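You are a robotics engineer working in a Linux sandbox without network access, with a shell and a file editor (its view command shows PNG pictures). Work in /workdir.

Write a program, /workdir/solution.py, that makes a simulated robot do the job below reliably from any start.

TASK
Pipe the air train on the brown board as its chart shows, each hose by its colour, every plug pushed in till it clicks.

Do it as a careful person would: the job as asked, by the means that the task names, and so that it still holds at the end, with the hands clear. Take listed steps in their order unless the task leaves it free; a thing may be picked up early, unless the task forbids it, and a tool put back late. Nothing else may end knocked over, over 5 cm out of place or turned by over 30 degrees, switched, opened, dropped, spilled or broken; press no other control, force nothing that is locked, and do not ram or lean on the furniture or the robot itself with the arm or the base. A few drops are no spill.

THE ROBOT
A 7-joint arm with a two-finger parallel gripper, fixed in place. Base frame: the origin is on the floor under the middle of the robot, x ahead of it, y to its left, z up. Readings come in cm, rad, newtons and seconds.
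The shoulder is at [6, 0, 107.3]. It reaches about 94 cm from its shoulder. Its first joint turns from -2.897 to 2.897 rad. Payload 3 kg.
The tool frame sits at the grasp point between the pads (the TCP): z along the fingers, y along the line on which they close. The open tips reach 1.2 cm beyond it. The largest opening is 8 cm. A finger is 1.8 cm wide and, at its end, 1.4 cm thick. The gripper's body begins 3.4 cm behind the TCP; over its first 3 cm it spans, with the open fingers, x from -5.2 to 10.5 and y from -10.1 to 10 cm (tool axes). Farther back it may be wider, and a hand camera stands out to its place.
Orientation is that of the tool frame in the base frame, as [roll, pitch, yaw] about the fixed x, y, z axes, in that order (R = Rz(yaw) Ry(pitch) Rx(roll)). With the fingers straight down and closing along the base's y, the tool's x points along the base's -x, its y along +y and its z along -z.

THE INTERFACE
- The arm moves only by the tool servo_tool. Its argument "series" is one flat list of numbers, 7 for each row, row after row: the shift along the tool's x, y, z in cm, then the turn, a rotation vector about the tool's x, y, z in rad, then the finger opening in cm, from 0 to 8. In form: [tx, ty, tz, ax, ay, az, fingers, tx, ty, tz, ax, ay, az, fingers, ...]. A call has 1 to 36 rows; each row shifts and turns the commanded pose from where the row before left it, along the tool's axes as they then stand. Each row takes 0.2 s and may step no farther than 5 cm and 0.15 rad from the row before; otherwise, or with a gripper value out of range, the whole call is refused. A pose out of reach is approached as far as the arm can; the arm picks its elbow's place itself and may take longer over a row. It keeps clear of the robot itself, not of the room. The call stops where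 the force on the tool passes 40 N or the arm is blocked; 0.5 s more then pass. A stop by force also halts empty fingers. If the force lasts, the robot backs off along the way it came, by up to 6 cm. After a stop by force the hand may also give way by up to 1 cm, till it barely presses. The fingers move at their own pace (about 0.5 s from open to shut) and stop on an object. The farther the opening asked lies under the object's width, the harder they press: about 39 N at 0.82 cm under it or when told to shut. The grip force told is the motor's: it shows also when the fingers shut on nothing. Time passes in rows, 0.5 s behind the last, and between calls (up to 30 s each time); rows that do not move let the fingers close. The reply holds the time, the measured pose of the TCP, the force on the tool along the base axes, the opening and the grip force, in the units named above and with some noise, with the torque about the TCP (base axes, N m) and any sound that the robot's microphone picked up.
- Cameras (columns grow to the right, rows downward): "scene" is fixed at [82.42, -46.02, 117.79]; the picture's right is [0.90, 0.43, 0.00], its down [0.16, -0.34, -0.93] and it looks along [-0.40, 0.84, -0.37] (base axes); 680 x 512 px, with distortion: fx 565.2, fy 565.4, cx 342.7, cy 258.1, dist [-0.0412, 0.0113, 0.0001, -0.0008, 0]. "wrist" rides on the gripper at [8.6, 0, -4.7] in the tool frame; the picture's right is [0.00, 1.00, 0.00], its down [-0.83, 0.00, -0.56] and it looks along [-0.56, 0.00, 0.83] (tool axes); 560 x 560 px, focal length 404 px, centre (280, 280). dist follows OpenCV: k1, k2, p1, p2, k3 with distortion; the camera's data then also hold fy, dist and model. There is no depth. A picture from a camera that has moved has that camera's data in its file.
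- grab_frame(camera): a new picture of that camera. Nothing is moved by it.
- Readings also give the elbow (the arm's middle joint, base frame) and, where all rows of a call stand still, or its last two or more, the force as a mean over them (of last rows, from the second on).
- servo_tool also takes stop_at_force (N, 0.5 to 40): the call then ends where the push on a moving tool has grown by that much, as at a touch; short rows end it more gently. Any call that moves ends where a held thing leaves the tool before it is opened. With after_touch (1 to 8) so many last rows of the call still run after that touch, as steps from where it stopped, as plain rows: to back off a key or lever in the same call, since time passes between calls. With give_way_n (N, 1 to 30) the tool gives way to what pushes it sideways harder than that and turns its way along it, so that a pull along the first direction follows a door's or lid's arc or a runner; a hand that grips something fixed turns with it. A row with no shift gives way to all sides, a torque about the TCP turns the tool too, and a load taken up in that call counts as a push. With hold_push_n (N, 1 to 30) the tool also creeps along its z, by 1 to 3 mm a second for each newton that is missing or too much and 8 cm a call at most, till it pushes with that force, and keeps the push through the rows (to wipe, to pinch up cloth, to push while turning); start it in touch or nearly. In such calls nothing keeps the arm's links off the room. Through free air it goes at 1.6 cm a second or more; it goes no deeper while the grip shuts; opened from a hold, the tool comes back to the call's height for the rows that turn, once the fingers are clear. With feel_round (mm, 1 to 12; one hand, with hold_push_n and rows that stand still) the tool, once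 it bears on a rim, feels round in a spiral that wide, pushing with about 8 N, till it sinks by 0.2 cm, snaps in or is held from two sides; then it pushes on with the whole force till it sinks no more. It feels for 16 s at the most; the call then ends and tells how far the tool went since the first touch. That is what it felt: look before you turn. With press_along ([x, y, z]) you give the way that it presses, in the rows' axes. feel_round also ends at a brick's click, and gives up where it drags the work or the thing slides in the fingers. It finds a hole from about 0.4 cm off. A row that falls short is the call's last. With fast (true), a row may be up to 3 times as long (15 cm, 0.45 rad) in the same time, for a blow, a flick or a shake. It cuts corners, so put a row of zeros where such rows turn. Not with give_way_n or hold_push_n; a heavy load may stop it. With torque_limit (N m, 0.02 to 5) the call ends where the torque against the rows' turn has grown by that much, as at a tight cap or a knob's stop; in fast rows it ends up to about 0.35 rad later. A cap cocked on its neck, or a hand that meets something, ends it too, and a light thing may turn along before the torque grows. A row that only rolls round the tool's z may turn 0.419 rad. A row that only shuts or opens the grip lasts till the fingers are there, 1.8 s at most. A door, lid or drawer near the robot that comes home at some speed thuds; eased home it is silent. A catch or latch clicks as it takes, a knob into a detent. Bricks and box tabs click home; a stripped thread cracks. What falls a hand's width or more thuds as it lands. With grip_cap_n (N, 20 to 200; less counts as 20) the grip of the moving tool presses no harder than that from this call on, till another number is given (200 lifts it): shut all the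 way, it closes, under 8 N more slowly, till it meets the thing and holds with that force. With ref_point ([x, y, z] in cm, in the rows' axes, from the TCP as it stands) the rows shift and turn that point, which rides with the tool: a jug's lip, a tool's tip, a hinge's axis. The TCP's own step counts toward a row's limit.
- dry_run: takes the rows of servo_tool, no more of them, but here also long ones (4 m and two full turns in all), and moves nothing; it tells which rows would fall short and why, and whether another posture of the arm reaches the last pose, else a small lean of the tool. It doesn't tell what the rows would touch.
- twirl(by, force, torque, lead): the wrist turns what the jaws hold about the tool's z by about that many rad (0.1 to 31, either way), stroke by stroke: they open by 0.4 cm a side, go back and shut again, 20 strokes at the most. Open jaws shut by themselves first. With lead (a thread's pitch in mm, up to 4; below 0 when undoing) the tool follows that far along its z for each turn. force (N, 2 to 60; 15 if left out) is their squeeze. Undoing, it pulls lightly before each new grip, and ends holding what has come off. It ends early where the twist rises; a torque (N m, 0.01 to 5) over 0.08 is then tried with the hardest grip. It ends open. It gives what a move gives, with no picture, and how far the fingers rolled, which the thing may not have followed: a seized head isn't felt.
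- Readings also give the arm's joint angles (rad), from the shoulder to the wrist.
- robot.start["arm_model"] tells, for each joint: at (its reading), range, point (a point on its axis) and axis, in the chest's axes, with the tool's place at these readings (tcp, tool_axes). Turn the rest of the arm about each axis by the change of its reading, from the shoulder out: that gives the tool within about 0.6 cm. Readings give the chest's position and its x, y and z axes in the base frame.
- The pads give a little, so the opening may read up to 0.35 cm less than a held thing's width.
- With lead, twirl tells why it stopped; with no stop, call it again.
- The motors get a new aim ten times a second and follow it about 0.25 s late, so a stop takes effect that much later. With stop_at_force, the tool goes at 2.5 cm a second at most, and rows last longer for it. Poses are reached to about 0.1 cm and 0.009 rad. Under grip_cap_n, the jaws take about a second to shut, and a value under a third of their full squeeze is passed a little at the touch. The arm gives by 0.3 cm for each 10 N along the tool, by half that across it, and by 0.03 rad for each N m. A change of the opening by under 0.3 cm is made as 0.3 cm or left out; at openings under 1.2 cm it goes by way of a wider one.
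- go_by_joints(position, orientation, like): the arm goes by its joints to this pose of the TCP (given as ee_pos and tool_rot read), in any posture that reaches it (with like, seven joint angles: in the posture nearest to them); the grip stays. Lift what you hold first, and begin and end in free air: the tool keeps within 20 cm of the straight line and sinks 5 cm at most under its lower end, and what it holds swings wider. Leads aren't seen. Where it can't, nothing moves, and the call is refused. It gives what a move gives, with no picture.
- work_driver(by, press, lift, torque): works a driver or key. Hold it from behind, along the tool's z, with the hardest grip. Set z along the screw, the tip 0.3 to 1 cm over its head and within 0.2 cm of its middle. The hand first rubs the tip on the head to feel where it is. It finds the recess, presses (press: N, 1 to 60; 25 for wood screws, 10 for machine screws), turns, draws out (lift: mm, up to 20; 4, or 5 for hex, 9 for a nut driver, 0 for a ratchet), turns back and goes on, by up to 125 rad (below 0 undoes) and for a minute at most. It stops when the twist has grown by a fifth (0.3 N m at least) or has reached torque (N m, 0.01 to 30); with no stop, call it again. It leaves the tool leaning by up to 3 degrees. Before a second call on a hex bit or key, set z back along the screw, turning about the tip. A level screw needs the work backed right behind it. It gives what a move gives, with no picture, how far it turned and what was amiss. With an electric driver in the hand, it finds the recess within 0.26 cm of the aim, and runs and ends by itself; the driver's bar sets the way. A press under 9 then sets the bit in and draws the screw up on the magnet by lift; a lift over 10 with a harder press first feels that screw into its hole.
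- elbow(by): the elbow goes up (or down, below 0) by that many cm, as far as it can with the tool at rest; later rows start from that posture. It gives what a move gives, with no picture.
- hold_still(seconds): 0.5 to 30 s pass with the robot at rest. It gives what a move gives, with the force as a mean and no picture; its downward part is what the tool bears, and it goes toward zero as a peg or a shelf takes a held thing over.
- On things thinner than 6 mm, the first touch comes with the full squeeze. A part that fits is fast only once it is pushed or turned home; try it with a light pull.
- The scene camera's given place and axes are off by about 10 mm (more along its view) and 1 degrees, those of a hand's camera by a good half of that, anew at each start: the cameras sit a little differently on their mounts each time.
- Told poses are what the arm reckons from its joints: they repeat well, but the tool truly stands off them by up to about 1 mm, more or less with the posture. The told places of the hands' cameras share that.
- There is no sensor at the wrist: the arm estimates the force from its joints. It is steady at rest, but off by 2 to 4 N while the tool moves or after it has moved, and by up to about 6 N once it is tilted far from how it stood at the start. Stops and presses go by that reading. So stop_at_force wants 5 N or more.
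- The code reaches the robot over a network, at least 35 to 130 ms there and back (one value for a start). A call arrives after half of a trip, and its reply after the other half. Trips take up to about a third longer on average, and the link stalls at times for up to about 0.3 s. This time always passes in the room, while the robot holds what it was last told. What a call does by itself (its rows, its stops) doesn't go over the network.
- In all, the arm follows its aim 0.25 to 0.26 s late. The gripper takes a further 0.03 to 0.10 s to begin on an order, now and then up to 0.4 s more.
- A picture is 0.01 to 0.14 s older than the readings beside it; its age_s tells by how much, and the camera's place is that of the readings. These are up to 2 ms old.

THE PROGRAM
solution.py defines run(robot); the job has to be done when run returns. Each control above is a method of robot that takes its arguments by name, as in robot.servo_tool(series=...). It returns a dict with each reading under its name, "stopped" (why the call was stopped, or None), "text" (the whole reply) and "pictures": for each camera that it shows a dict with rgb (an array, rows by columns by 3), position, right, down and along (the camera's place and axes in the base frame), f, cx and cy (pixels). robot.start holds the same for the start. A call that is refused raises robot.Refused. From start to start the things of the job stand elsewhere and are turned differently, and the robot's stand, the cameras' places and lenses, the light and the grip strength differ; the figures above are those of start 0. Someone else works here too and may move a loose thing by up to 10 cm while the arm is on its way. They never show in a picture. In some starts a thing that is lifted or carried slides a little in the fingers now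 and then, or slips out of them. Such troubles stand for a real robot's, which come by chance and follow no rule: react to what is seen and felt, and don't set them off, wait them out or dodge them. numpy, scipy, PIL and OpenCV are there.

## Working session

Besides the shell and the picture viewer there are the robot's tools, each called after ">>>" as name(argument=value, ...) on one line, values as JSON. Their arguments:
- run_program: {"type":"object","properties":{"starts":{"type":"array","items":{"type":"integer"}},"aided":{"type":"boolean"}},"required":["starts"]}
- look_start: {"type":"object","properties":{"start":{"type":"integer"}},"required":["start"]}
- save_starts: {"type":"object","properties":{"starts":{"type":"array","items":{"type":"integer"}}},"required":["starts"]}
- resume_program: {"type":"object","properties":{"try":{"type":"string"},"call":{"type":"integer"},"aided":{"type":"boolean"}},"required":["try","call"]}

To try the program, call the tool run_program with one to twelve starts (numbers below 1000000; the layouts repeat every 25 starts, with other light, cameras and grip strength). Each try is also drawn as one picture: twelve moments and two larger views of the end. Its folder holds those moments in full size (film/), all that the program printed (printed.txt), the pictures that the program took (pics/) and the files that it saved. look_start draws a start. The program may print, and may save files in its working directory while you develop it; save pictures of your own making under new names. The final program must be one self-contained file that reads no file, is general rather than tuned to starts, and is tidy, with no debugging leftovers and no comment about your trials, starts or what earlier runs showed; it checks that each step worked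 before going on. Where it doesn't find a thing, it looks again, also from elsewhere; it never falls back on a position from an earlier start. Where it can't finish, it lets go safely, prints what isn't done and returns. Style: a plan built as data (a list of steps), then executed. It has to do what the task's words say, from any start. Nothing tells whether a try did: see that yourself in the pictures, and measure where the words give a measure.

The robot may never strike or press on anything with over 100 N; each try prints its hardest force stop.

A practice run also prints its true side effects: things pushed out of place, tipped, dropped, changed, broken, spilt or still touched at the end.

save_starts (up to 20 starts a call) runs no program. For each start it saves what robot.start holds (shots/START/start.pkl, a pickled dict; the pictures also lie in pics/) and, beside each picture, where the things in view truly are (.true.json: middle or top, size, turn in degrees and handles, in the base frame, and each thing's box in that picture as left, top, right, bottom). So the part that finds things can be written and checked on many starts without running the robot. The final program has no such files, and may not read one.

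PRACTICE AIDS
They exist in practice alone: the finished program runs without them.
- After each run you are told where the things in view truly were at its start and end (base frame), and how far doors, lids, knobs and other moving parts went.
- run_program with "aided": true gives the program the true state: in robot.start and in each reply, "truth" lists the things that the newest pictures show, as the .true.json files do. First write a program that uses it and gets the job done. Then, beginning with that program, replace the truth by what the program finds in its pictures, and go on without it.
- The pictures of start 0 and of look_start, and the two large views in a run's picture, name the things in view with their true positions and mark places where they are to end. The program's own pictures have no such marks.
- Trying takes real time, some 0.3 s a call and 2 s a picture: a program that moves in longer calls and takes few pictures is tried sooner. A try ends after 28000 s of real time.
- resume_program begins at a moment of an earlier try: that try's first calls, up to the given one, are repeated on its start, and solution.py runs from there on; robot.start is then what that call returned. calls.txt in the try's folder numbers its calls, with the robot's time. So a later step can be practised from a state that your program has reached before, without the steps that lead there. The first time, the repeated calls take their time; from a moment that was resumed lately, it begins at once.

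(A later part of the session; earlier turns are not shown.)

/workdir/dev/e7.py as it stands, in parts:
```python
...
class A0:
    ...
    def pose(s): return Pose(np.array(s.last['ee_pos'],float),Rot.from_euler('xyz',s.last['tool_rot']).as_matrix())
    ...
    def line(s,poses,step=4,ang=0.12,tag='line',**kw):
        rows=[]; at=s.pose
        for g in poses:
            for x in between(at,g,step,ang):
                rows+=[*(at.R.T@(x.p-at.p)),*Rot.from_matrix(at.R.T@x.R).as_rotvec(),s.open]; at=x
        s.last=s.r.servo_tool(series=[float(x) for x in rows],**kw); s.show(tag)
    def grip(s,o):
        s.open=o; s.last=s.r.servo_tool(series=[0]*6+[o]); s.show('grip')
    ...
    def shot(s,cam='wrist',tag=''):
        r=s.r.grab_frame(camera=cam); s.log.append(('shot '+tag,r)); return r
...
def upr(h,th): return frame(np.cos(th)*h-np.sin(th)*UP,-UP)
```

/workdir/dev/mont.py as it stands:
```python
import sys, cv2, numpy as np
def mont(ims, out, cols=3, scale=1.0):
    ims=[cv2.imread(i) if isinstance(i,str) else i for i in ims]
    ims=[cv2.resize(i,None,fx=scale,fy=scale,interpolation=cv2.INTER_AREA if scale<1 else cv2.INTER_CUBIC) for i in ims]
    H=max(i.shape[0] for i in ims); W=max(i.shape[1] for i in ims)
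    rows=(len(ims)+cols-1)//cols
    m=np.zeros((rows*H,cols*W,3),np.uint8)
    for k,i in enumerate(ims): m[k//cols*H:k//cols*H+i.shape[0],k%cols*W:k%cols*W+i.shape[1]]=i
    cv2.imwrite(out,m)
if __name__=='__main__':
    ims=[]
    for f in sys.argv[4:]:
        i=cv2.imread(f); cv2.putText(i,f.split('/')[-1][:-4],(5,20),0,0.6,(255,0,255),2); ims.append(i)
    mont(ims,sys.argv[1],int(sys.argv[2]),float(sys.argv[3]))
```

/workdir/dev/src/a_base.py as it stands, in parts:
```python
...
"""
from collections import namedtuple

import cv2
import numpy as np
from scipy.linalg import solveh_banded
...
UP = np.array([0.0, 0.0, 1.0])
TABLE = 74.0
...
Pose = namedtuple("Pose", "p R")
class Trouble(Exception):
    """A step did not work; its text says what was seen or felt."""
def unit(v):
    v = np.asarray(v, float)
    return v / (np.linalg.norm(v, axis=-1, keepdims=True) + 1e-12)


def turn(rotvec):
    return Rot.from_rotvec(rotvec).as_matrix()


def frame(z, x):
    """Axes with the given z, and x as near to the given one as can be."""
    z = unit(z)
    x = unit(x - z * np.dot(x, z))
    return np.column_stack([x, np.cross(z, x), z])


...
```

View /workdir/tmp/m.png

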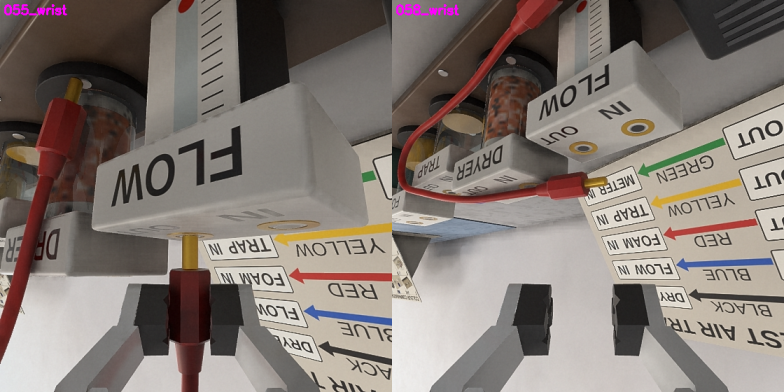

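```bash
cd /workdir && cat > dev/e9.py <<'EOF'
def run(robot):
    a=A0(robot); a.open=0
    a.show=lambda t:None
    u = unit([0.707, -0.707, 0]); n = np.array([-u[1], u[0], 0]); o=np.array([35.21,50.42,74])
    P=lambda s,d,z:o+s*u+d*n+z*UP
    tip=np.array([1.617,0.03,2.82]); th=np.radians(45); axis=np.array([np.cos(th),0,np.sin(th)])
    h=turn(UP*np.radians(-40))@n; side=np.cross(UP,h); S=P(3.8,0,9.63)+0.14*h+0.12*side
    def where(t=''):
        x=a.pose.p+a.pose.R@tip-S; r=a.last; print(t,np.array([x@h,x@side,x[2]]).round(2),r['force'],(r['stopped'] or '')[17:60],[l for l in r['text'].split('\n') if 'heard' in l])
    R2=upr(h,th+np.radians(5)); T=S+0.25*h+0.2*side
    a.line([Pose(T+0.3*UP-R2@tip,R2)],1)
    a.last=robot.servo_tool(series=[0]*7*4,hold_push_n=26,feel_round=6,press_along=(R2.T@-UP).tolist()); where('feel')
    at=a.pose
    for k in range(1,12):
        a.line([Pose(at.p-0.2*k*UP,R2)],0.5); where('push')
        if 'snap' in a.last['text'] or a.last['force'][2]>28 or a.last['stopped']: break
    a.shot()
    at=a.pose
    for k in range(1,9):
        a.line([Pose(at.p+0.12*k*UP,at.R)],0.5); where('pull')
        if a.last['force'][2]<-22 or a.last['stopped']: break
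    a.shot(); a.grip(2.2); a.line([Pose(a.pose.p - 8 * R2[:, 2], R2)],1); a.shot()
EOF
cat dev/src/a_base.py dev/src/b_kin.py dev/e7.py dev/e9.py > solution.py
```

```text
(no output)
```

>>> resume_program(try="runs/011_start0", call=16, aided=true)

```text
start 0: the program ran to its end; ended at 41 s after 18 calls; force stops 0; side effects: none; picture: runs/013_start0/film.png
truly, at the start (base frame, cm): blue air hose middle [80.5, 24.2, 74.5]; blue hose plug middle [71.1, 16.7, 74.8], turned 25.0 degrees; blue hose plug middle [69.5, 22.2, 74.7], turned -93.0 degrees; red air hose middle [25.3, 37.2, 74.4]; red hose plug middle [35.7, 31.5, 74.7], turned 43.0 degrees; red hose plug middle [32.0, 28.3, 74.7], turned 42.0 degrees; yellow air hose middle [50.7, 21.1, 74.4]; yellow hose plug middle [39.4, 24.6, 74.7], turned -125.0 degrees; yellow hose plug middle [42.4, 28.4, 74.7], turned -127.0 degrees; green air hose middle [73.0, 17.6, 75.2]; green hose plug middle [72.5, 6.1, 74.8], turned -1.0 degrees; green hose plug middle [68.9, 8.0, 74.9], turned -17.0 degrees; black air hose middle [23.8, 64.0, 76.9]; black hose plug middle [12.1, 59.5, 74.7], turned -55.0 degrees
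truly, at the end (base frame, cm): blue air hose middle [80.5, 24.2, 74.5]; blue hose plug middle [71.1, 16.7, 74.8], turned 25.0 degrees; blue hose plug middle [69.5, 22.2, 74.7], turned -93.0 degrees; red air hose middle [44.5, 38.1, 81.8]; red hose plug middle [35.8, 45.2, 76.2], turned 42.0 degrees; red hose plug middle [39.0, 48.1, 85.3], turned 31.0 degrees; yellow air hose middle [50.7, 21.1, 74.4]; yellow hose plug middle [39.4, 24.6, 74.7], turned -125.0 degrees; yellow hose plug middle [42.4, 28.4, 74.7], turned -127.0 degrees; green air hose middle [73.0, 17.6, 75.2]; green hose plug middle [72.5, 6.1, 74.8], turned -1.0 degrees; green hose plug middle [68.9, 8.0, 74.9], turned -17.0 degrees; black air hose middle [23.8, 64.0, 76.9]; black hose plug middle [12.1, 59.5, 74.7], turned -55.0 degrees; air train chart middle [58.1, 67.4, 87.3], turned -33.0 degrees
feel [ 0.   -0.02 -0.76] [-1.4, -1.8, 2.1]  it sank and bears again, or is held from t []
push [-0.02 -0.01 -0.76] [0.7, -1.5, 6.1]  []
push [-0.01 -0.01 -0.76] [2.7, -2.2, 17.2]  []
push [-0.04 -0.03 -0.82] [5.4, -4.0, 30.3]  []
pull [-0.04 -0.02 -0.83] [5.5, -4.5, 27.8]  []
pull [-0.04 -0.02 -0.83] [5.0, -0.8, 20.6]  []
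pull [-0.05 -0.03 -0.82] [4.7, 0.9, 13.0]  []
pull [-0.08 -0.04 -0.81] [4.0, 2.7, 1.3]  []
pull [-0.15 -0.07 -0.21] [-0.6, -0.2, 0.2]  []
pull [-0.04 -0.02 -0.13] [-0.9, -0.8, 0.4]  []
pull [-0.04 -0.01  0.01] [-0.9, -0.5, 1.0]  []
pull [-0.05 -0.02  0.15] [-0.7, 0.4, 1.2]  []
```

```bash
cd /workdir
cat > dev/c1.py <<'EOF'
import sys,glob,pickle,cv2,numpy as np
sys.path.insert(0,'dev')
from mont import mont
import matplotlib
EOF
python3 dev/c1.py; python3 - <<'EOF'
import sys,glob,pickle,cv2,numpy as np
sys.path.insert(0,'/workdir/dev')
from mont import mont
# hue/saturation scatter of white-balanced pixels over all survey pictures
H=np.zeros((256,360))
for d in sorted(glob.glob('/workdir/runs/00[89]_start*/log.pkl'))+['/workdir/runs/011_start0/log.pkl']:
    log=pickle.load(open(d,'rb'))
    ws=[]
    for t,r in log:
        if not t.startswith('shot') or 'wrist' not in r['pictures']: continue
        im=cv2.GaussianBlur(r['pictures']['wrist']['rgb'].astype(np.float32),(0,0),0.8)
        px=im[::4,::4].reshape(-1,3); s=(px.max(1)-px.min(1))/(px.max(1)+1); px=px[(s<0.25)&(px.max(1)>60)&(px.max(1)<240)]
        w=np.median(px/px.mean(1,keepdims=True),0); ws.append(np.r_[w,np.median(px)])
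        hsv=cv2.cvtColor(im/w/255,cv2.COLOR_RGB2HSV).reshape(-1,3); hsv=hsv[hsv[:,2]>0.12]
        np.add.at(H,((hsv[:,1]*255).astype(int).clip(0,255),((hsv[:,0]+60)%360).astype(int)),1)
    print(d[-22:-8],np.mean(ws,0).round(2),np.std(ws,0).round(3))
im=cv2.applyColorMap((np.log1p(H)/np.log(3000)*255).clip(0,255).astype(np.uint8),cv2.COLORMAP_JET)
im=cv2.resize(im,None,fx=3,fy=2,interpolation=cv2.INTER_NEAREST)
for h in range(0,360,20): cv2.putText(im,str(h-60),(h*3,505),0,0.4,(255,255,255)); im[:,h*3]=im[:,h*3]//2+100
for s in range(1,10): im[int(s*51.2)]=im[int(s*51.2)]//2+100; cv2.putText(im,'.%d'%s,(1050,int(s*51.2)),0,0.4,(255,255,255))
cv2.imwrite('/workdir/tmp/m.png',im)
EOF
```

```text
uns/008_start0 [  1.03   1.     0.97 154.49] [3.000e-03 0.000e+00 3.000e-03 9.916e+00]
uns/008_start1 [  1.04   1.02   0.94 123.81] [4.000e-03 1.000e-03 5.000e-03 6.809e+00]
uns/008_start2 [  1.04   0.99   0.97 137.23] [4.000e-03 1.000e-03 4.000e-03 8.326e+00]
uns/008_start3 [  1.06   1.     0.94 146.82] [4.000e-03 1.000e-03 5.000e-03 9.939e+00]
ns/009_start10 [  1.01   1.01   0.98 143.32] [5.0000e-03 1.0000e-03 6.0000e-03 1.0411e+01]
ns/009_start12 [  0.96   1.03   1.02 135.1 ] [4.0000e-03 1.0000e-03 4.0000e-03 1.0676e+01]
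ns/009_start13 [  1.02   0.99   0.98 136.44] [6.000e-03 1.000e-03 7.000e-03 9.664e+00]
uns/009_start4 [  0.99   1.     1.01 147.84] [6.000e-03 1.000e-03 7.000e-03 9.074e+00]
uns/009_start6 [  1.04   1.     0.96 133.73] [5.000e-03 1.000e-03 5.000e-03 4.606e+00]
uns/011_start0 [  1.03   1.     0.97 152.95] [3.000e-03 2.000e-03 5.000e-03 9.062e+00]Traceback (most recent call last):
  File "/workdir/dev/c1.py", line 4, in <module>
    import matplotlib
ModuleNotFoundError: No module named 'matplotlib'
```

View /workdir/tmp/m.png

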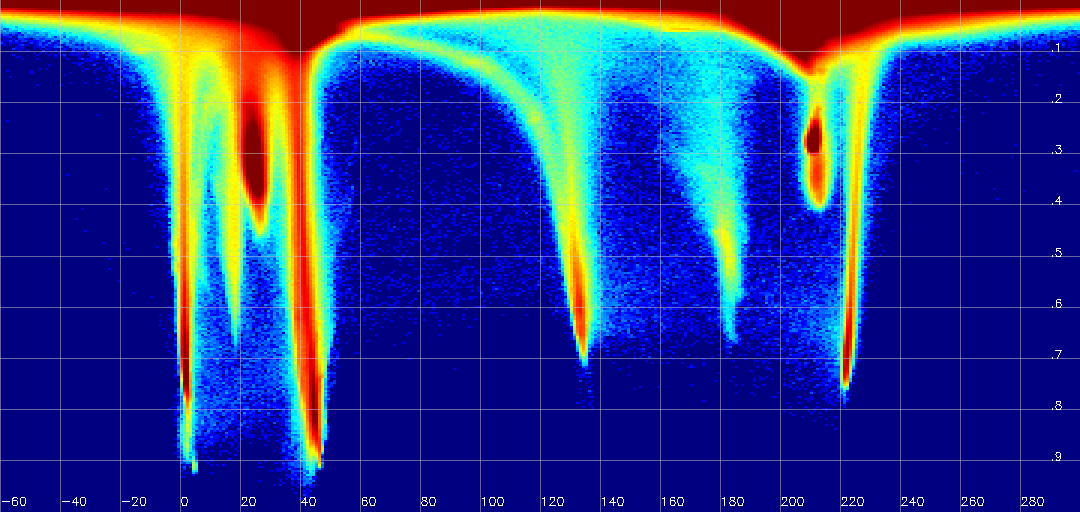

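```bash
cd /workdir && python3 - <<'EOF'
import sys,glob,pickle,cv2,numpy as np
sys.path.insert(0,'/workdir/dev')
from mont import mont
ims=[]
for f in ['runs/011_start0/pics/007_wrist.png','runs/011_start0/pics/016_wrist.png',sorted(glob.glob('runs/012_start0/pics/*wrist.png'))[-2]]:
    im=cv2.imread(f)[315:560,215:330]; im=(255*(im/255.)**0.7).astype(np.uint8)
    im=cv2.resize(im,None,fx=4,fy=4,interpolation=cv2.INTER_CUBIC)
    for v in range(320,560,20): cv2.putText(im,str(v),(0,(v-315)*4+4),0,0.4,(255,0,255)); im[(v-315)*4,30:45]=(255,0,255)
    ims.append(im)
mont(ims,'tmp/m.png',3,1)
print(pickle.load(open('tmp/cals.pkl','rb'))['runs/008_start0'])
EOF
```

```text
(array([ 2.03873476e-01,  1.97345964e-01, -6.93694101e-01,  8.05254843e-03,
        6.24805688e-05, -1.40217682e-03]), array([35.21221855, 50.42005662, 74.        ]), array([ 0.70749998, -0.70671336,  0.        ]))
```

View /workdir/tmp/m.png

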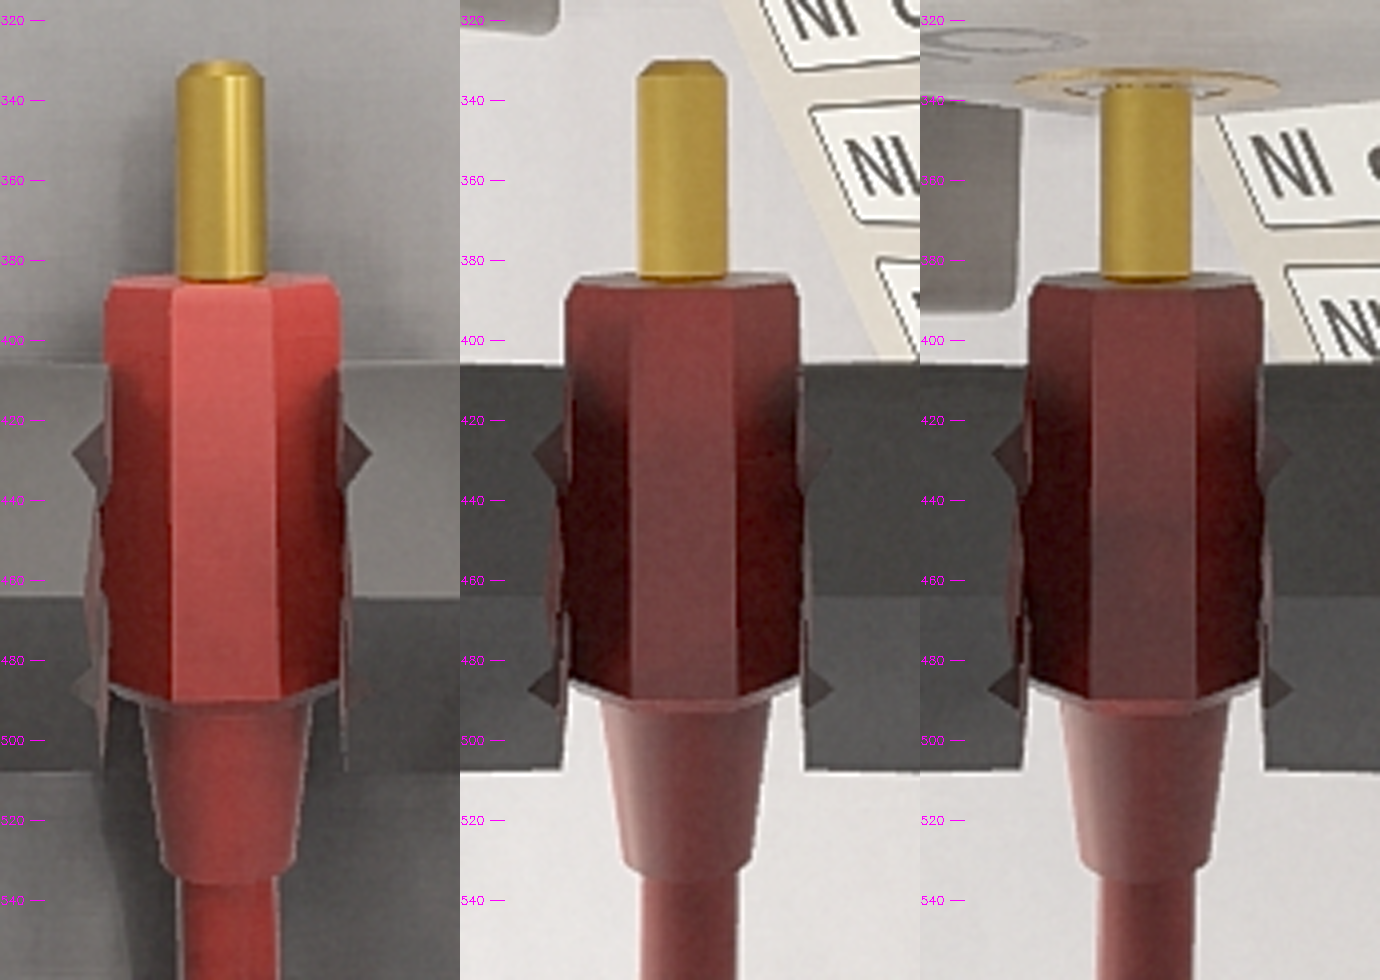

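```bash
cd /workdir && cat > dev/e9.py <<'EOF'
def run(robot):
    a=A0(robot); a.open=0
    a.show=lambda t:None
    u = unit([0.707, -0.707, 0]); n = np.array([-u[1], u[0], 0]); o=np.array([35.21,50.42,74])
    P=lambda s,d,z:o+s*u+d*n+z*UP
    tip=np.array([1.617,0.03,2.82]); th=np.radians(45); axis=np.array([np.cos(th),0,np.sin(th)])
    h=turn(UP*np.radians(-40))@n; side=np.cross(UP,h); S=P(3.8,0,9.63)+0.14*h+0.12*side
    def where(t=''):
        x=a.pose.p+a.pose.R@tip-S; r=a.last; ax=a.pose.R@axis
        print(t,np.array([x@h,x@side,x[2]]).round(2),'tilt',np.degrees([ax@h,ax@side]).round(1),r['force'],r['ft_torque'],(r['stopped'] or '')[17:50],[l for l in r['text'].split('\n') if 'heard' in l])
    R2=upr(h,th+np.radians(7)); T=S
    a.line([Pose(T+0.3*UP-R2@tip,R2)],1)
    a.last=robot.servo_tool(series=[0]*7*4,hold_push_n=20,feel_round=6,press_along=(R2.T@-UP).tolist()); where('feel')
    for k in range(1,9):
        a.last=robot.servo_tool(series=[0,0,0,0,np.radians(0.75),0,0]*2+[0]*14,hold_push_n=20,press_along=(a.pose.R.T@-UP).tolist(),ref_point=(tip-0.5*axis).tolist()); where('rock')
        if 'snap' in a.last['text']: break
    a.shot()
    at=a.pose
    for k in range(1,9):
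        a.line([Pose(at.p+0.12*k*UP,at.R)],0.5); where('pull')
        if a.last['force'][2]<-22 or a.last['stopped']: break
    a.shot(); a.grip(2.2); a.line([Pose(a.pose.p - 8 * R2[:, 2], R2)],1); a.shot()
EOF
cat dev/src/a_base.py dev/src/b_kin.py dev/e7.py dev/e9.py > solution.py
```

```text
(no output)
```

>>> resume_program(try="runs/011_start0", call=16, aided=true)

```text
start 0: the program ran to its end; ended at 51 s after 23 calls; force stops 0; side effects: none; picture: runs/014_start0/film.png
truly, at the start (base frame, cm): blue air hose middle [80.5, 24.2, 74.5]; blue hose plug middle [71.1, 16.7, 74.8], turned 25.0 degrees; blue hose plug middle [69.5, 22.2, 74.7], turned -93.0 degrees; red air hose middle [25.3, 37.2, 74.4]; red hose plug middle [35.7, 31.5, 74.7], turned 43.0 degrees; red hose plug middle [32.0, 28.3, 74.7], turned 42.0 degrees; yellow air hose middle [50.7, 21.1, 74.4]; yellow hose plug middle [39.4, 24.6, 74.7], turned -125.0 degrees; yellow hose plug middle [42.4, 28.4, 74.7], turned -127.0 degrees; green air hose middle [73.0, 17.6, 75.2]; green hose plug middle [72.5, 6.1, 74.8], turned -1.0 degrees; green hose plug middle [68.9, 8.0, 74.9], turned -17.0 degrees; black air hose middle [23.8, 64.0, 76.9]; black hose plug middle [12.1, 59.5, 74.7], turned -55.0 degrees
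truly, at the end (base frame, cm): blue air hose middle [80.5, 24.2, 74.5]; blue hose plug middle [71.1, 16.7, 74.8], turned 25.0 degrees; blue hose plug middle [69.5, 22.2, 74.7], turned -93.0 degrees; red air hose middle [45.0, 38.0, 82.4]; red hose plug middle [35.5, 43.4, 76.2], turned 35.0 degrees; red hose plug middle [39.2, 48.3, 85.3], turned 35.0 degrees; yellow air hose middle [50.7, 21.1, 74.4]; yellow hose plug middle [39.4, 24.6, 74.7], turned -125.0 degrees; yellow hose plug middle [42.4, 28.4, 74.7], turned -127.0 degrees; green air hose middle [73.0, 17.6, 75.2]; green hose plug middle [72.5, 6.1, 74.8], turned -1.0 degrees; green hose plug middle [68.9, 8.0, 74.9], turned -17.0 degrees; black air hose middle [23.8, 64.0, 76.9]; black hose plug middle [12.1, 59.5, 74.7], turned -55.0 degrees; air train chart middle [58.1, 67.4, 87.3], turned -33.0 degrees
feel [-0.06 -0.03 -0.75] tilt [-5.9  2.3] [-1.9, -0.3, 2.6] [0.04, -0.17, 0.21]  it sank and bears again, or is h []
rock [-0.07 -0.02 -0.75] tilt [-6.7  2.5] [-0.9, -2.9, 19.8] [-0.15, -0.35, 0.16]  []
rock [-0.1  -0.02 -0.74] tilt [-8.1  2.2] [-2.5, -4.8, 20.0] [-0.22, -0.29, 0.05]  []
rock [-0.14 -0.   -0.74] tilt [-9.5  2.1] [-3.3, -5.3, 21.1] [-0.24, -0.49, 0.14]  []
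rock [-0.19  0.02 -0.76] tilt [-11.2   2.4] [-3.4, -2.1, 17.8] [-0.05, -0.57, 0.17]  []
rock [-0.25  0.01 -0.76] tilt [-12.4   2.4] [-3.3, -2.1, 19.6] [-0.11, -0.4, 0.2]  []
rock [-0.33  0.01 -0.76] tilt [-14.2   2.1] [-4.6, -4.9, 22.1] [-0.32, -0.23, 0.27]  []
rock [-0.4   0.02 -0.75] tilt [-15.5   2.1] [-4.8, -4.6, 19.4] [0.01, -0.33, 0.26]  []
rock [-0.48  0.02 -0.73] tilt [-17.    2.2] [-8.5, -4.7, 20.7] [-0.15, -0.44, 0.32]  []
pull [-0.49  0.03 -0.73] tilt [-17.    2.2] [-9.2, -4.5, 16.6] [-0.08, -0.62, 0.38]  []
pull [-0.48  0.02 -0.73] tilt [-17.1   2.4] [-8.9, -3.4, 11.8] [-0.02, -0.58, 0.31]  []
pull [-0.5   0.02 -0.73] tilt [-17.3   2.2] [-9.2, -2.0, 3.2] [0.12, -0.55, 0.2]  []
pull [-0.5   0.01 -0.73] tilt [-17.3   1.8] [-8.6, 0.3, -6.2] [0.05, -0.36, 0.21]  []
pull [-0.52 -0.   -0.71] tilt [-17.5   1.9] [-10.8, 2.0, -19.9] [0.07, -0.12, 0.04]  []
pull [-0.07 -0.02  0.9 ] tilt [-16.4   2.9] [-1.0, -2.8, 1.1] [0.31, -0.34, 0.23]  []
pull [-0.45 -0.    0.17] tilt [-16.7   1.9] [-0.8, -0.8, 0.4] [0.15, -0.16, 0.08]  []
pull [-0.47  0.03  0.21] tilt [-17.3   2. ] [0.5, -0.5, -0.8] [0.01, -0.08, 0.1]  []
```

```bash
cd /workdir && sed -i 's/np.radians(0.75)/np.radians(-0.6)/; s/a.line(\[Pose(T+0.3\*UP-R2@tip,R2)\],1)/a.line([Pose(T+0.3*UP-R2@tip,R2)],1); where("hover"); a.line([Pose(T+0.3*UP-R2@tip,R2)],1); where("hover")/' dev/e9.py && cat dev/src/a_base.py dev/src/b_kin.py dev/e7.py dev/e9.py > solution.py
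```

```text
(no output)
```

>>> resume_program(try="runs/011_start0", call=16, aided=true)

```text
start 0: the program ran to its end; ended at 51 s after 24 calls; force stops 0; side effects: none; picture: runs/015_start0/film.png
truly, at the start (base frame, cm): blue air hose middle [80.5, 24.2, 74.5]; blue hose plug middle [71.1, 16.7, 74.8], turned 25.0 degrees; blue hose plug middle [69.5, 22.2, 74.7], turned -93.0 degrees; red air hose middle [25.3, 37.2, 74.4]; red hose plug middle [35.7, 31.5, 74.7], turned 43.0 degrees; red hose plug middle [32.0, 28.3, 74.7], turned 42.0 degrees; yellow air hose middle [50.7, 21.1, 74.4]; yellow hose plug middle [39.4, 24.6, 74.7], turned -125.0 degrees; yellow hose plug middle [42.4, 28.4, 74.7], turned -127.0 degrees; green air hose middle [73.0, 17.6, 75.2]; green hose plug middle [72.5, 6.1, 74.8], turned -1.0 degrees; green hose plug middle [68.9, 8.0, 74.9], turned -17.0 degrees; black air hose middle [23.8, 64.0, 76.9]; black hose plug middle [12.1, 59.5, 74.7], turned -55.0 degrees
truly, at the end (base frame, cm): blue air hose middle [80.5, 24.2, 74.5]; blue hose plug middle [71.1, 16.7, 74.8], turned 25.0 degrees; blue hose plug middle [69.5, 22.2, 74.7], turned -93.0 degrees; red air hose middle [38.1, 41.1, 91.7]; red hose plug middle [38.1, 42.0, 78.0], turned 2.0 degrees; red hose plug middle [37.8, 47.7, 85.3], turned 4.0 degrees; yellow air hose middle [50.7, 21.1, 74.4]; yellow hose plug middle [39.4, 24.6, 74.7], turned -125.0 degrees; yellow hose plug middle [42.4, 28.4, 74.7], turned -127.0 degrees; green air hose middle [73.0, 17.6, 75.2]; green hose plug middle [72.5, 6.1, 74.8], turned -1.0 degrees; green hose plug middle [68.9, 8.0, 74.9], turned -17.0 degrees; black air hose middle [23.8,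 64.0, 76.9]; black hose plug middle [12.1, 59.5, 74.7], turned -55.0 degrees; air train chart middle [58.1, 67.4, 87.3], turned -33.0 degrees
hover [0.   0.02 0.38] tilt [-7. -0.] [-1.3, 0.1, -0.1] [0.01, -0.22, 0.21]  []
hover [-0.02  0.04  0.29] tilt [-7.1 -0. ] [-0.8, 0.0, 0.5] [0.04, -0.19, 0.46]  []
feel [-0.06 -0.04 -0.74] tilt [-5.9 -1.6] [-1.1, -0.1, 1.3] [0.24, -0.26, 0.26]  it sank and bears again, or is h []
rock [-0.04 -0.03 -0.73] tilt [-4.4 -1.5] [-0.5, -4.6, 20.8] [-0.02, -0.35, 0.16]  []
rock [-0.02 -0.03 -0.74] tilt [-3.2 -1.3] [-1.0, -4.8, 19.4] [0.08, -0.13, 0.18]  []
rock [ 0.02 -0.02 -0.82] tilt [-1.9 -1.5] [-0.7, -2.7, 18.6] [-0.13, -0.13, 0.09]  []
rock [ 0.02 -0.05 -0.92] tilt [-0.7 -1.9] [-2.2, -4.8, 18.7] [0.09, -0.17, 0.01]  []
rock [ 0.01 -0.03 -1.  ] tilt [ 0.6 -1.6] [0.2, -2.3, 18.4] [0.04, -0.06, 0.04]  []
rock [ 0.01 -0.03 -1.02] tilt [ 1.4 -1.5] [-0.1, -3.7, 18.7] [-0.02, 0.02, 0.16]  []
rock [ 0.03 -0.04 -1.22] tilt [ 2.7 -1.6] [-0.4, -2.6, 15.5] [0.09, -0.05, 0.16]  []
rock [ 0.05 -0.06 -1.41] tilt [ 3.7 -1.5] [-0.4, -3.4, 21.1] [-0.12, 0.09, 0.24]  ['heard: snap']
pull [ 0.05 -0.05 -1.4 ] tilt [ 3.9 -1.3] [-0.6, -2.9, 18.8] [-0.1, -0.08, 0.23]  []
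pull [ 0.05 -0.06 -1.4 ] tilt [ 3.4 -1.8] [-1.7, -2.6, 9.8] [0.14, -0.06, 0.29]  []
pull [ 0.05 -0.05 -1.4 ] tilt [ 3.6 -1.5] [-0.4, 0.8, 2.3] [0.13, 0.04, 0.18]  []
pull [ 0.04 -0.04 -1.17] tilt [ 3.2 -1.5] [-2.8, -0.3, -9.3] [0.01, 0.05, 0.32]  []
pull [ 0.04 -0.01 -0.32] tilt [ 4.4 -1.5] [-1.8, -2.3, 1.2] [-0.13, -0.01, 0.14]  ['heard: pop']
pull [ 0.06 -0.   -0.38] tilt [ 4.2 -1.6] [-3.1, -1.4, 6.1] [-0.09, -0.14, 0.24]  []
pull [ 0.05 -0.02 -0.74] tilt [ 3.3 -1.4] [-4.6, -3.4, 4.7] [-0.04, -0.07, 0.3]  []
pull [ 0.05 -0.03 -0.74] tilt [ 3.4 -1.6] [-3.1, 1.4, 0.3] [0.17, -0.02, 0.42]  []
```

```bash
cd /workdir
cat > dev/src/c_world.py <<'EOF'


# ---------------------------------------------------------------- the workplace, in the board's frame

# Socket faces: place along the row, and height over the table.
SOCKETS = {name: np.array([s, 0.0, z]) for name, s, z in [
    ("FLOW IN", 0.0, 9.6), ("FLOW OUT", 3.8, 9.6), ("DRYER IN", 8.6, 11.1), ("DRYER OUT", 12.4, 11.1),
    ("TRAP IN", 17.2, 9.1), ("TRAP OUT", 21.0, 9.1), ("FOAM IN", 25.8, 11.1), ("FOAM OUT", 29.6, 11.1),
    ("METER IN", 36.3, 9.1)]}
PUMP_OUTLET = np.array([-9.0, -1.5, 6.5])

# Boxes as s, d and z ranges.
HEADS = [(s - 3.6, s + 3.6, -3.2, 1.65, z - 2.2, z)
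         for s, z in [(1.9, 9.6), (10.5, 11.1), (19.1, 9.1), (27.7, 11.1), (36.3, 9.1)]]
OPAQUE = HEADS + [(32.9, 39.7, -3.2, 1.65, 0, 7), (-10.3, -3.7, -3.8, 2.8, 0, 6), (0.4, 3.4, -2.2, 0.8, 0, 7.4)]
COLUMNS = [box for s in (10.5, 19.1, 27.7)
           for box in [(s - 1.8, s + 1.8, -2.6, 1.2, 0, 9), (s - 2.8, s + 2.8, -3.6, 2.2, 0, 1.9)]]
BOARD = (-11.5, 41.0, -5.5, 4.5, 0, 1.2)
CHART_STAND = (-18.0, 46.0, 7.0, 35.0, 0, 27.0)
TABLE_TOP = (-42.0, 76.0, -20.5, 30.0, -5.0, 0.0)
SOLIDS = np.array(OPAQUE + COLUMNS + [BOARD, CHART_STAND, (-99, 150, -20.5, 99, -20, 0)], float)

# A plug along its axis, from the tip: brass pin, eight-sided body, conical sleeve.
PIN_END, BODY_END, SLEEVE_END = 1.4, 3.75, 4.8
PIN_RADIUS, BODY_RADIUS, HOSE_RADIUS = 0.275, 0.775, 0.32


class Plug(namedtuple("Plug", "tip axis")):
    """A plug's tip, and the way that it points."""

    def at(self, back):
        return self.tip - np.multiply.outer(back, self.axis)

    def moved(self, pose):
        return Plug(pose.p + pose.R @ self.tip, pose.R @ self.axis)


def inverse(pose):
    return Pose(-pose.R.T @ pose.p, pose.R.T)


def compose(a, b):
    return Pose(a.p + a.R @ b.p, a.R @ b.R)


def heading(yaw):
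    """The level direction that is turned left by yaw from straight away from the robot."""
    return np.array([-np.sin(yaw), np.cos(yaw), 0.0])


def gap(points, boxes):
    """Distance of each point from the nearest box; below zero inside one."""
    boxes = np.reshape(boxes, (-1, 3, 2))
    out = np.abs(points[..., None, :] - boxes.mean(2)) - np.ptp(boxes, axis=2) / 2
    return (np.linalg.norm(np.maximum(out, 0), axis=-1) + np.minimum(out.max(-1), 0)).min(-1)


def lattice(box, step):
    """Points that fill a box, no farther apart than step."""
    sides = [np.linspace(a, b, int(np.ceil((b - a) / step)) + 1) for a, b in np.reshape(box, (3, 2))]
    return np.stack(np.meshgrid(*sides, indexing="ij"), -1).reshape(-1, 3)


def shell(box, step):
    points = lattice(box, step)
    return points[gap(points, box) > -1e-6]


def finger_boxes(opening):
    """The two fingers in the tool's axes."""
    return [(-0.9, 0.9, *sorted([side * opening / 2, side * (opening / 2 + thick)]), z0, z1)
            for side in (-1, 1) for thick, z0, z1 in [(1.4, -0.6, 1.2), (2.0, -1.5, -0.6), (2.55, -3.4, -1.5)]]


PALM = np.vstack([shell(box, 1.6) for box in [
    (-2.0, 2.0, -10.1, 10.1, -6.0, -3.4), (-3.1, 3.1, -10.1, 10.1, -10.0, -7.0), (-5.2, -2.7, -1.6, 1.6, -8.3, -4.6),
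    (7.2, 10.5, -1.5, 1.5, -7.8, -4.8), (3.0, 7.2, -1.0, 1.0, -9.5, -7.5)]])


def finger_points(opening):
    return np.vstack([shell(box, 0.9) for box in finger_boxes(opening)])
EOF
cat > dev/src/d_view.py <<'EOF'


# ---------------------------------------------------------------- pictures

# Hue and its leeway in degrees, least saturation, and the mix of R, G, B that is zero on grey.
PAINTS = {"red": (1, 9, 0.36, (1, -0.5, -0.5)), "yellow": (43, 10, 0.45, (0.5, 0.5, -1)),
          "green": (131, 20, 0.30, (-0.5, 1, -0.5)), "blue": (224, 10, 0.42, (-0.5, -0.5, 1))}
BRASS = "yellow"


def ramp(x, at, width):
    return np.clip((x - at) / width + 0.5, 0, 1)


def sample(image, uv):
    return map_coordinates(image, [uv[..., 1], uv[..., 0]], order=1, mode="nearest")


def white_of(rgb):
    """The colour that grey things have in this picture."""
    pixels = rgb[::4, ::4].reshape(-1, 3).astype(float)
    top = pixels.max(1)
    grey = pixels[(np.ptp(pixels, axis=1) < 0.25 * top) & (top > 60) & (top < 240)]
    return np.median(grey / grey.mean(1, keepdims=True), 0) * np.median(grey)


class View:
    """A picture of the hand camera with the camera's true place."""

    def __init__(self, picture, mount, origin, tool, opening):
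        told = Pose(np.array(picture["position"]), np.column_stack([picture[k] for k in ("right", "down", "along")]))
        self.camera = compose(compose(inverse(origin), told), Pose(mount[:3], turn(mount[3:])))
        self.focal, self.centre = picture["f"], np.array([picture["cx"], picture["cy"]]) - 0.5
        self.rgb, self.tool, self.opening = picture["rgb"], tool, opening
        self._paint, self._chroma, self._thickness = {}, {}, {}

    def project(self, points):
        """Pixels and depths."""
        local = (points - self.camera.p) @ self.camera.R
        depth = np.maximum(local[..., 2], 0.01)
        return self.centre + self.focal * local[..., :2] / depth[..., None], depth

    def rays(self, uv):
        return np.concatenate([(uv - self.centre) / self.focal, np.ones_like(uv[..., :1])], -1) @ self.camera.R.T

    @cached_property
    def balanced(self):
        return cv2.GaussianBlur(self.rgb.astype(np.float32), (0, 0), 0.7) / white_of(self.rgb).astype(np.float32)

    @cached_property
    def hsv(self):
        return cv2.split(cv2.cvtColor(self.balanced, cv2.COLOR_RGB2HSV))

    @cached_property
    def horizon(self):
        """For every fourth pixel, the depth at which a finger or a unit blocks the sight."""
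        rows, columns = self.rgb.shape[:2]
        rays = self.rays(np.stack(np.meshgrid(np.arange(0, columns, 4), np.arange(0, rows, 4)), -1) + 1.5)
        nearest = np.full(rays.shape[:2], np.inf)
        for boxes, pose in [(OPAQUE, Pose(np.zeros(3), np.eye(3))), (finger_boxes(self.opening), self.tool)]:
            eye, slopes = (self.camera.p - pose.p) @ pose.R, 1 / (rays @ pose.R + 1e-9)
            for box in np.reshape(boxes, (-1, 3, 2)):
                a, b = (box[:, 0] - eye) * slopes, (box[:, 1] - eye) * slopes
                enter, leave = np.minimum(a, b).max(-1), np.maximum(a, b).min(-1)
                nearest = np.where((enter < leave) & (enter > 0), np.minimum(nearest, enter), nearest)
        return nearest

    def sight(self, points):
        """Pixels and depths of the points, and whether each is in plain view."""
        uv, depth = self.project(points)
        inside = (uv > 1).all(-1) & (uv < np.array(self.rgb.shape[1::-1]) - 2).all(-1) & (depth > 2)
        cell = (uv * inside[..., None] / 4).astype(int)
        return uv, depth, inside & (depth < self.horizon[cell[..., 1], cell[..., 0]] + 0.5)

    def paint(self, colour):
        """How surely each pixel has that colour, from 0 to 1."""
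        if colour not in self._paint:
            hue, saturation, value = self.hsv
            if colour == "black":
                self._paint[colour] = ramp(-value, -0.52, 0.16) * ramp(-saturation * value, -0.11, 0.06)
            else:
                middle, leeway, least, _ = PAINTS[colour]
                off = np.abs((hue - middle + 180) % 360 - 180)
                self._paint[colour] = ramp(-off, -leeway, 6) * ramp(saturation, least, 0.2) * ramp(value, 0.08, 0.06)
        return self._paint[colour]

    def chroma(self, colour):
        """A picture that steps down evenly across the outline of a thing of that colour."""
        if colour not in self._chroma:
            mix = PAINTS[colour][3] if colour in PAINTS else (-0.25, -0.25, -0.25)
            self._chroma[colour] = self.balanced @ np.array(mix, np.float32)
        return self._chroma[colour]

    def thickness(self, colour):
        """Each pixel's distance from the outline of the patch of that colour which it lies in."""
        if colour not in self._thickness:
            mask = (self.paint(colour) > 0.4).astype(np.uint8)
            self._thickness[colour] = cv2.distanceTransform(mask, cv2.DIST_L2, 5)
        return self._thickness[colour]


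# ---------------------------------------------------------------- finding the board

def find_rings(view):
    """Pixel centres of the sockets: brass rings round a dark hole, on a white face."""
    image = view.balanced
    warmth = (image[..., 0] - image[..., 2]) / (image[..., 0] + image[..., 2] + 0.14)
    mask = ((warmth > 0.16) & (image.mean(2) > 0.28)).astype(np.uint8)
    outlines, family = cv2.findContours(mask, cv2.RETR_CCOMP, cv2.CHAIN_APPROX_NONE)
    angles, radii = np.linspace(0, 2 * np.pi, 48, endpoint=False), np.linspace(0, 1.5, 61)
    blue, centres = np.ascontiguousarray(image[..., 2]), []
    for outline, (_, _, child, parent) in zip(outlines, family[0] if outlines else []):
        if parent >= 0 or child < 0 or not 20 < len(outline) < 300:
            continue
        centre, (a, b), slant = cv2.fitEllipse(outline)
        if min(a, b) < 0.3 * max(a, b) or abs(cv2.contourArea(outline) / (np.pi * a * b / 4) - 1) > 0.12:
            continue
        spokes = np.c_[a / 2 * np.cos(angles), b / 2 * np.sin(angles)] @ turn(UP * np.radians(slant))[:2, :2].T
        light = sample(blue, centre + spokes[:, None] * radii[:, None])
        white, brass = np.median(light[:, 54:58]), np.median(light[:, 33:37])
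        if np.median(light[:, :8]) > 0.6 * white or white < 1.4 * brass:
            continue
        half = (white + brass) / 2
        step = 35 + np.argmax(light[:, 35:] > half, axis=1)
        k = np.flatnonzero(step > 35)
        if len(k) >= 44:
            before, after = light[k, step[k] - 1], light[k, step[k]]
            rim = centre + spokes[k] * (radii[step[k] - 1] + 0.025 * (half - before) / (after - before))[:, None]
            centres.append(cv2.fitEllipse(rim.astype(np.float32))[0])
    return np.reshape(centres, (-1, 2))


def guess_board(view, shoulder):
    """The board's pose from one picture of most of its sockets, or None."""
    row, rings = np.array(list(SOCKETS.values())), find_rings(view)
    if len(rings) < 6:
        return None
    rays, eye = view.rays(rings), view.camera.p
    spots = eye[:2] + rays[:, None, :2] * ((TABLE + row[:, 2] - eye[2]) / rays[:, None, 2])[..., None]
    best, pose = 5.5, None
    for (i, j), (a, b) in product(permutations(range(len(rings)), 2), combinations(range(len(row)), 2)):
        along = (spots[j, b] - spots[i, a]) / (row[b, 0] - row[a, 0])
        scale, first = np.linalg.norm(along), spots[i, a] - along * row[a, 0]
        if abs(scale - 1) > 0.07 or (first - shoulder[:2]) @ [-along[1], along[0]] < 0:
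            continue
        misses = np.linalg.norm(spots - (first + row[:, :1] * along), axis=2).min(1)
        votes = np.exp(-(misses / 0.3) ** 2).sum()
        if votes > best:
            middle = row[:, 0].mean() * (along - unit(along))
            best, pose = votes, Pose(np.r_[first + middle, TABLE], frame(UP, np.r_[along, 0]))
    return pose


def match_rings(view, leeway):
    """The sockets that the view shows, and the pixel of each."""
    row, rings = np.array(list(SOCKETS.values())), find_rings(view)
    misses = np.linalg.norm(np.cross(row - view.camera.p, unit(view.rays(rings))[:, None]), axis=2)
    near = misses.min(1) < leeway
    return row[misses.argmin(1)[near]], rings[near]


def calibrate(views):
    """Corrections to the camera's mount and to the board's pose, from the sockets in several views."""
    seen = [(view, *match_rings(view, 1.8)) for view in views]

    def misses(x):
        out = [x[:3] / 0.6 * 0.3, x[3:6] / 0.012 * 0.3, x[8:9] / 0.5 * 0.3]
        for view, sockets, pixels in seen:
            camera = compose(view.camera, Pose(x[:3], turn(x[3:6])))
            local = (sockets @ turn(UP * x[9]).T + x[6:9] - camera.p) @ camera.R
            out.append((view.centre + view.focal * local[:, :2] / local[:, 2:] - pixels).ravel())
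        return np.concatenate(out)

    fit = least_squares(misses, np.zeros(10), loss="soft_l1", f_scale=0.5)
    if sum(len(pixels) for _, _, pixels in seen) < 25 or np.median(np.abs(fit.fun)) > 1.5:
        raise Trouble("the sockets in the pictures don't agree")
    return fit.x[:6], Pose(fit.x[6:9], turn(UP * fit.x[9]))
EOF
python3 - <<'EOF'
import re
s=open('/workdir/dev/src/a_base.py').read()
s=s.replace("from collections import namedtuple\n","from collections import namedtuple\nfrom functools import cached_property\nfrom itertools import combinations, permutations, product\n")
open('/workdir/dev/src/a_base.py','w').write(s)
EOF
cat > dev/ld.py <<'EOF'
import pickle,time,sys,glob
sys.path.insert(0,'/workdir/dev')
from mont import mont
for f in sorted(glob.glob('/workdir/dev/src/[a-z]_*.py')): exec(compile(open(f).read(),f,'exec'))
np.set_printoptions(precision=2,suppress=True,linewidth=170)
ID=Pose(np.zeros(3),np.eye(3))
def old_views(d,mount=np.zeros(6),origin=ID):
    out=[]; last=None
    for t,r in pickle.load(open(d+'/log.pkl','rb')):
        if 'ee_pos' in r: last=r
        if t.startswith('shot') and 'wrist' in r['pictures']:
            tool=compose(inverse(origin),Pose(np.array(last['ee_pos']),Rot.from_euler('xyz',last['tool_rot']).as_matrix()))
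            v=View(r['pictures']['wrist'],mount,origin,tool,last['opening']); v.tag=t; v.truth=r.get('truth'); out.append(v)
    return out
EOF
cat > dev/v1.py <<'EOF'
exec(open('dev/ld.py').read())
out={}
for d in sorted([f[:-8] for f in glob.glob("runs/00[89]_start*/log.pkl")],key=lambda d:int(d.split('start')[1])):
    t=time.time(); o=guess_board(old_views(d)[0],np.array([6,0,107]))
    vs=old_views(d,origin=o)[:7]; m,c=calibrate(vs); o=compose(o,c); out[d]=(m,o)
    vs=old_views(d,m,o)[:7]; e=[]
    for v in vs:
        S,px=match_rings(v,1.0); e.append(v.project(S)[0]-px)
    print(d[-7:],m[:3],np.degrees(m[3:]),o.p,'%.2f'%np.degrees(np.arctan2(o.R[1,0],o.R[0,0])),[len(x) for x in e],np.array([np.sqrt((x**2).mean()) for x in e]),'%.1fs'%(time.time()-t))
pickle.dump({k:(m,tuple(o)) for k,(m,o) in out.items()},open('tmp/cals2.pkl','wb'))
EOF
python3 dev/v1.py
```

```text
_start0 [ 0.21  0.19 -0.65] [ 0.45 -0.01 -0.01] [35.24 50.42 74.02] -45.05 [9, 9, 6, 5, 9, 8, 8] [0.09 0.21 0.22 0.68 0.18 0.1  0.27] 0.4s
_start1 [0.28 0.6  0.61] [ 0.34 -0.18  0.03] [35.1  50.52 74.03] -44.97 [9, 9, 7, 5, 9, 7, 8] [0.13 0.09 0.16 0.19 0.18 0.14 0.12] 0.3s
_start2 [-0.4   0.32 -0.12] [-0.1   0.54 -0.36] [42.35 43.46 74.08] -44.91 [9, 9, 6, 7, 9, 7, 8] [0.3  0.56 0.51 0.3  0.5  0.49 0.38] 0.3s
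_start3 [-0.06 -0.46  0.92] [0.14 0.53 0.31] [28.15 64.57 73.98] -45.03 [8, 9, 6, 5, 9, 7, 8] [0.21 0.2  0.16 0.25 0.68 0.09 0.18] 0.3s
_start4 [0.   0.53 0.87] [-0.33  0.31  0.68] [31.83 47.07 74.04] -45.00 [8, 9, 7, 6, 9, 7, 8] [0.18 0.18 0.3  0.22 0.57 0.31 0.19] 0.3s
_start6 [-0.11  0.23 -0.76] [-0.11 -0.51  0.05] [42.23 43.4  74.02] -44.96 [9, 9, 6, 5, 9, 8, 8] [0.14 0.19 0.21 0.11 0.16 0.19 0.12] 0.3s
start10 [ 0.41 -0.21 -0.26] [ 0.39  0.47 -0.25] [31.67 47.04 73.98] -44.97 [9, 9, 6, 5, 9, 7, 8] [0.19 0.26 0.11 0.67 0.1  0.14 0.29] 0.3s
start12 [ 0.51 -0.18  0.37] [ 0.33 -0.27  0.14] [45.78 53.97 74.15] -44.97 [8, 9, 6, 5, 9, 7, 8] [1.19 0.19 0.69 0.32 0.67 0.34 0.25] 0.3s
start13 [-0.12 -0.3  -0.02] [ 0.28 -0.08 -0.11] [65.47 15.86 74.19] -89.84 [9, 9, 6, 5, 9, 7, 8] [1.12 1.27 0.59 0.83 0.44 0.37 0.86] 0.3s
```

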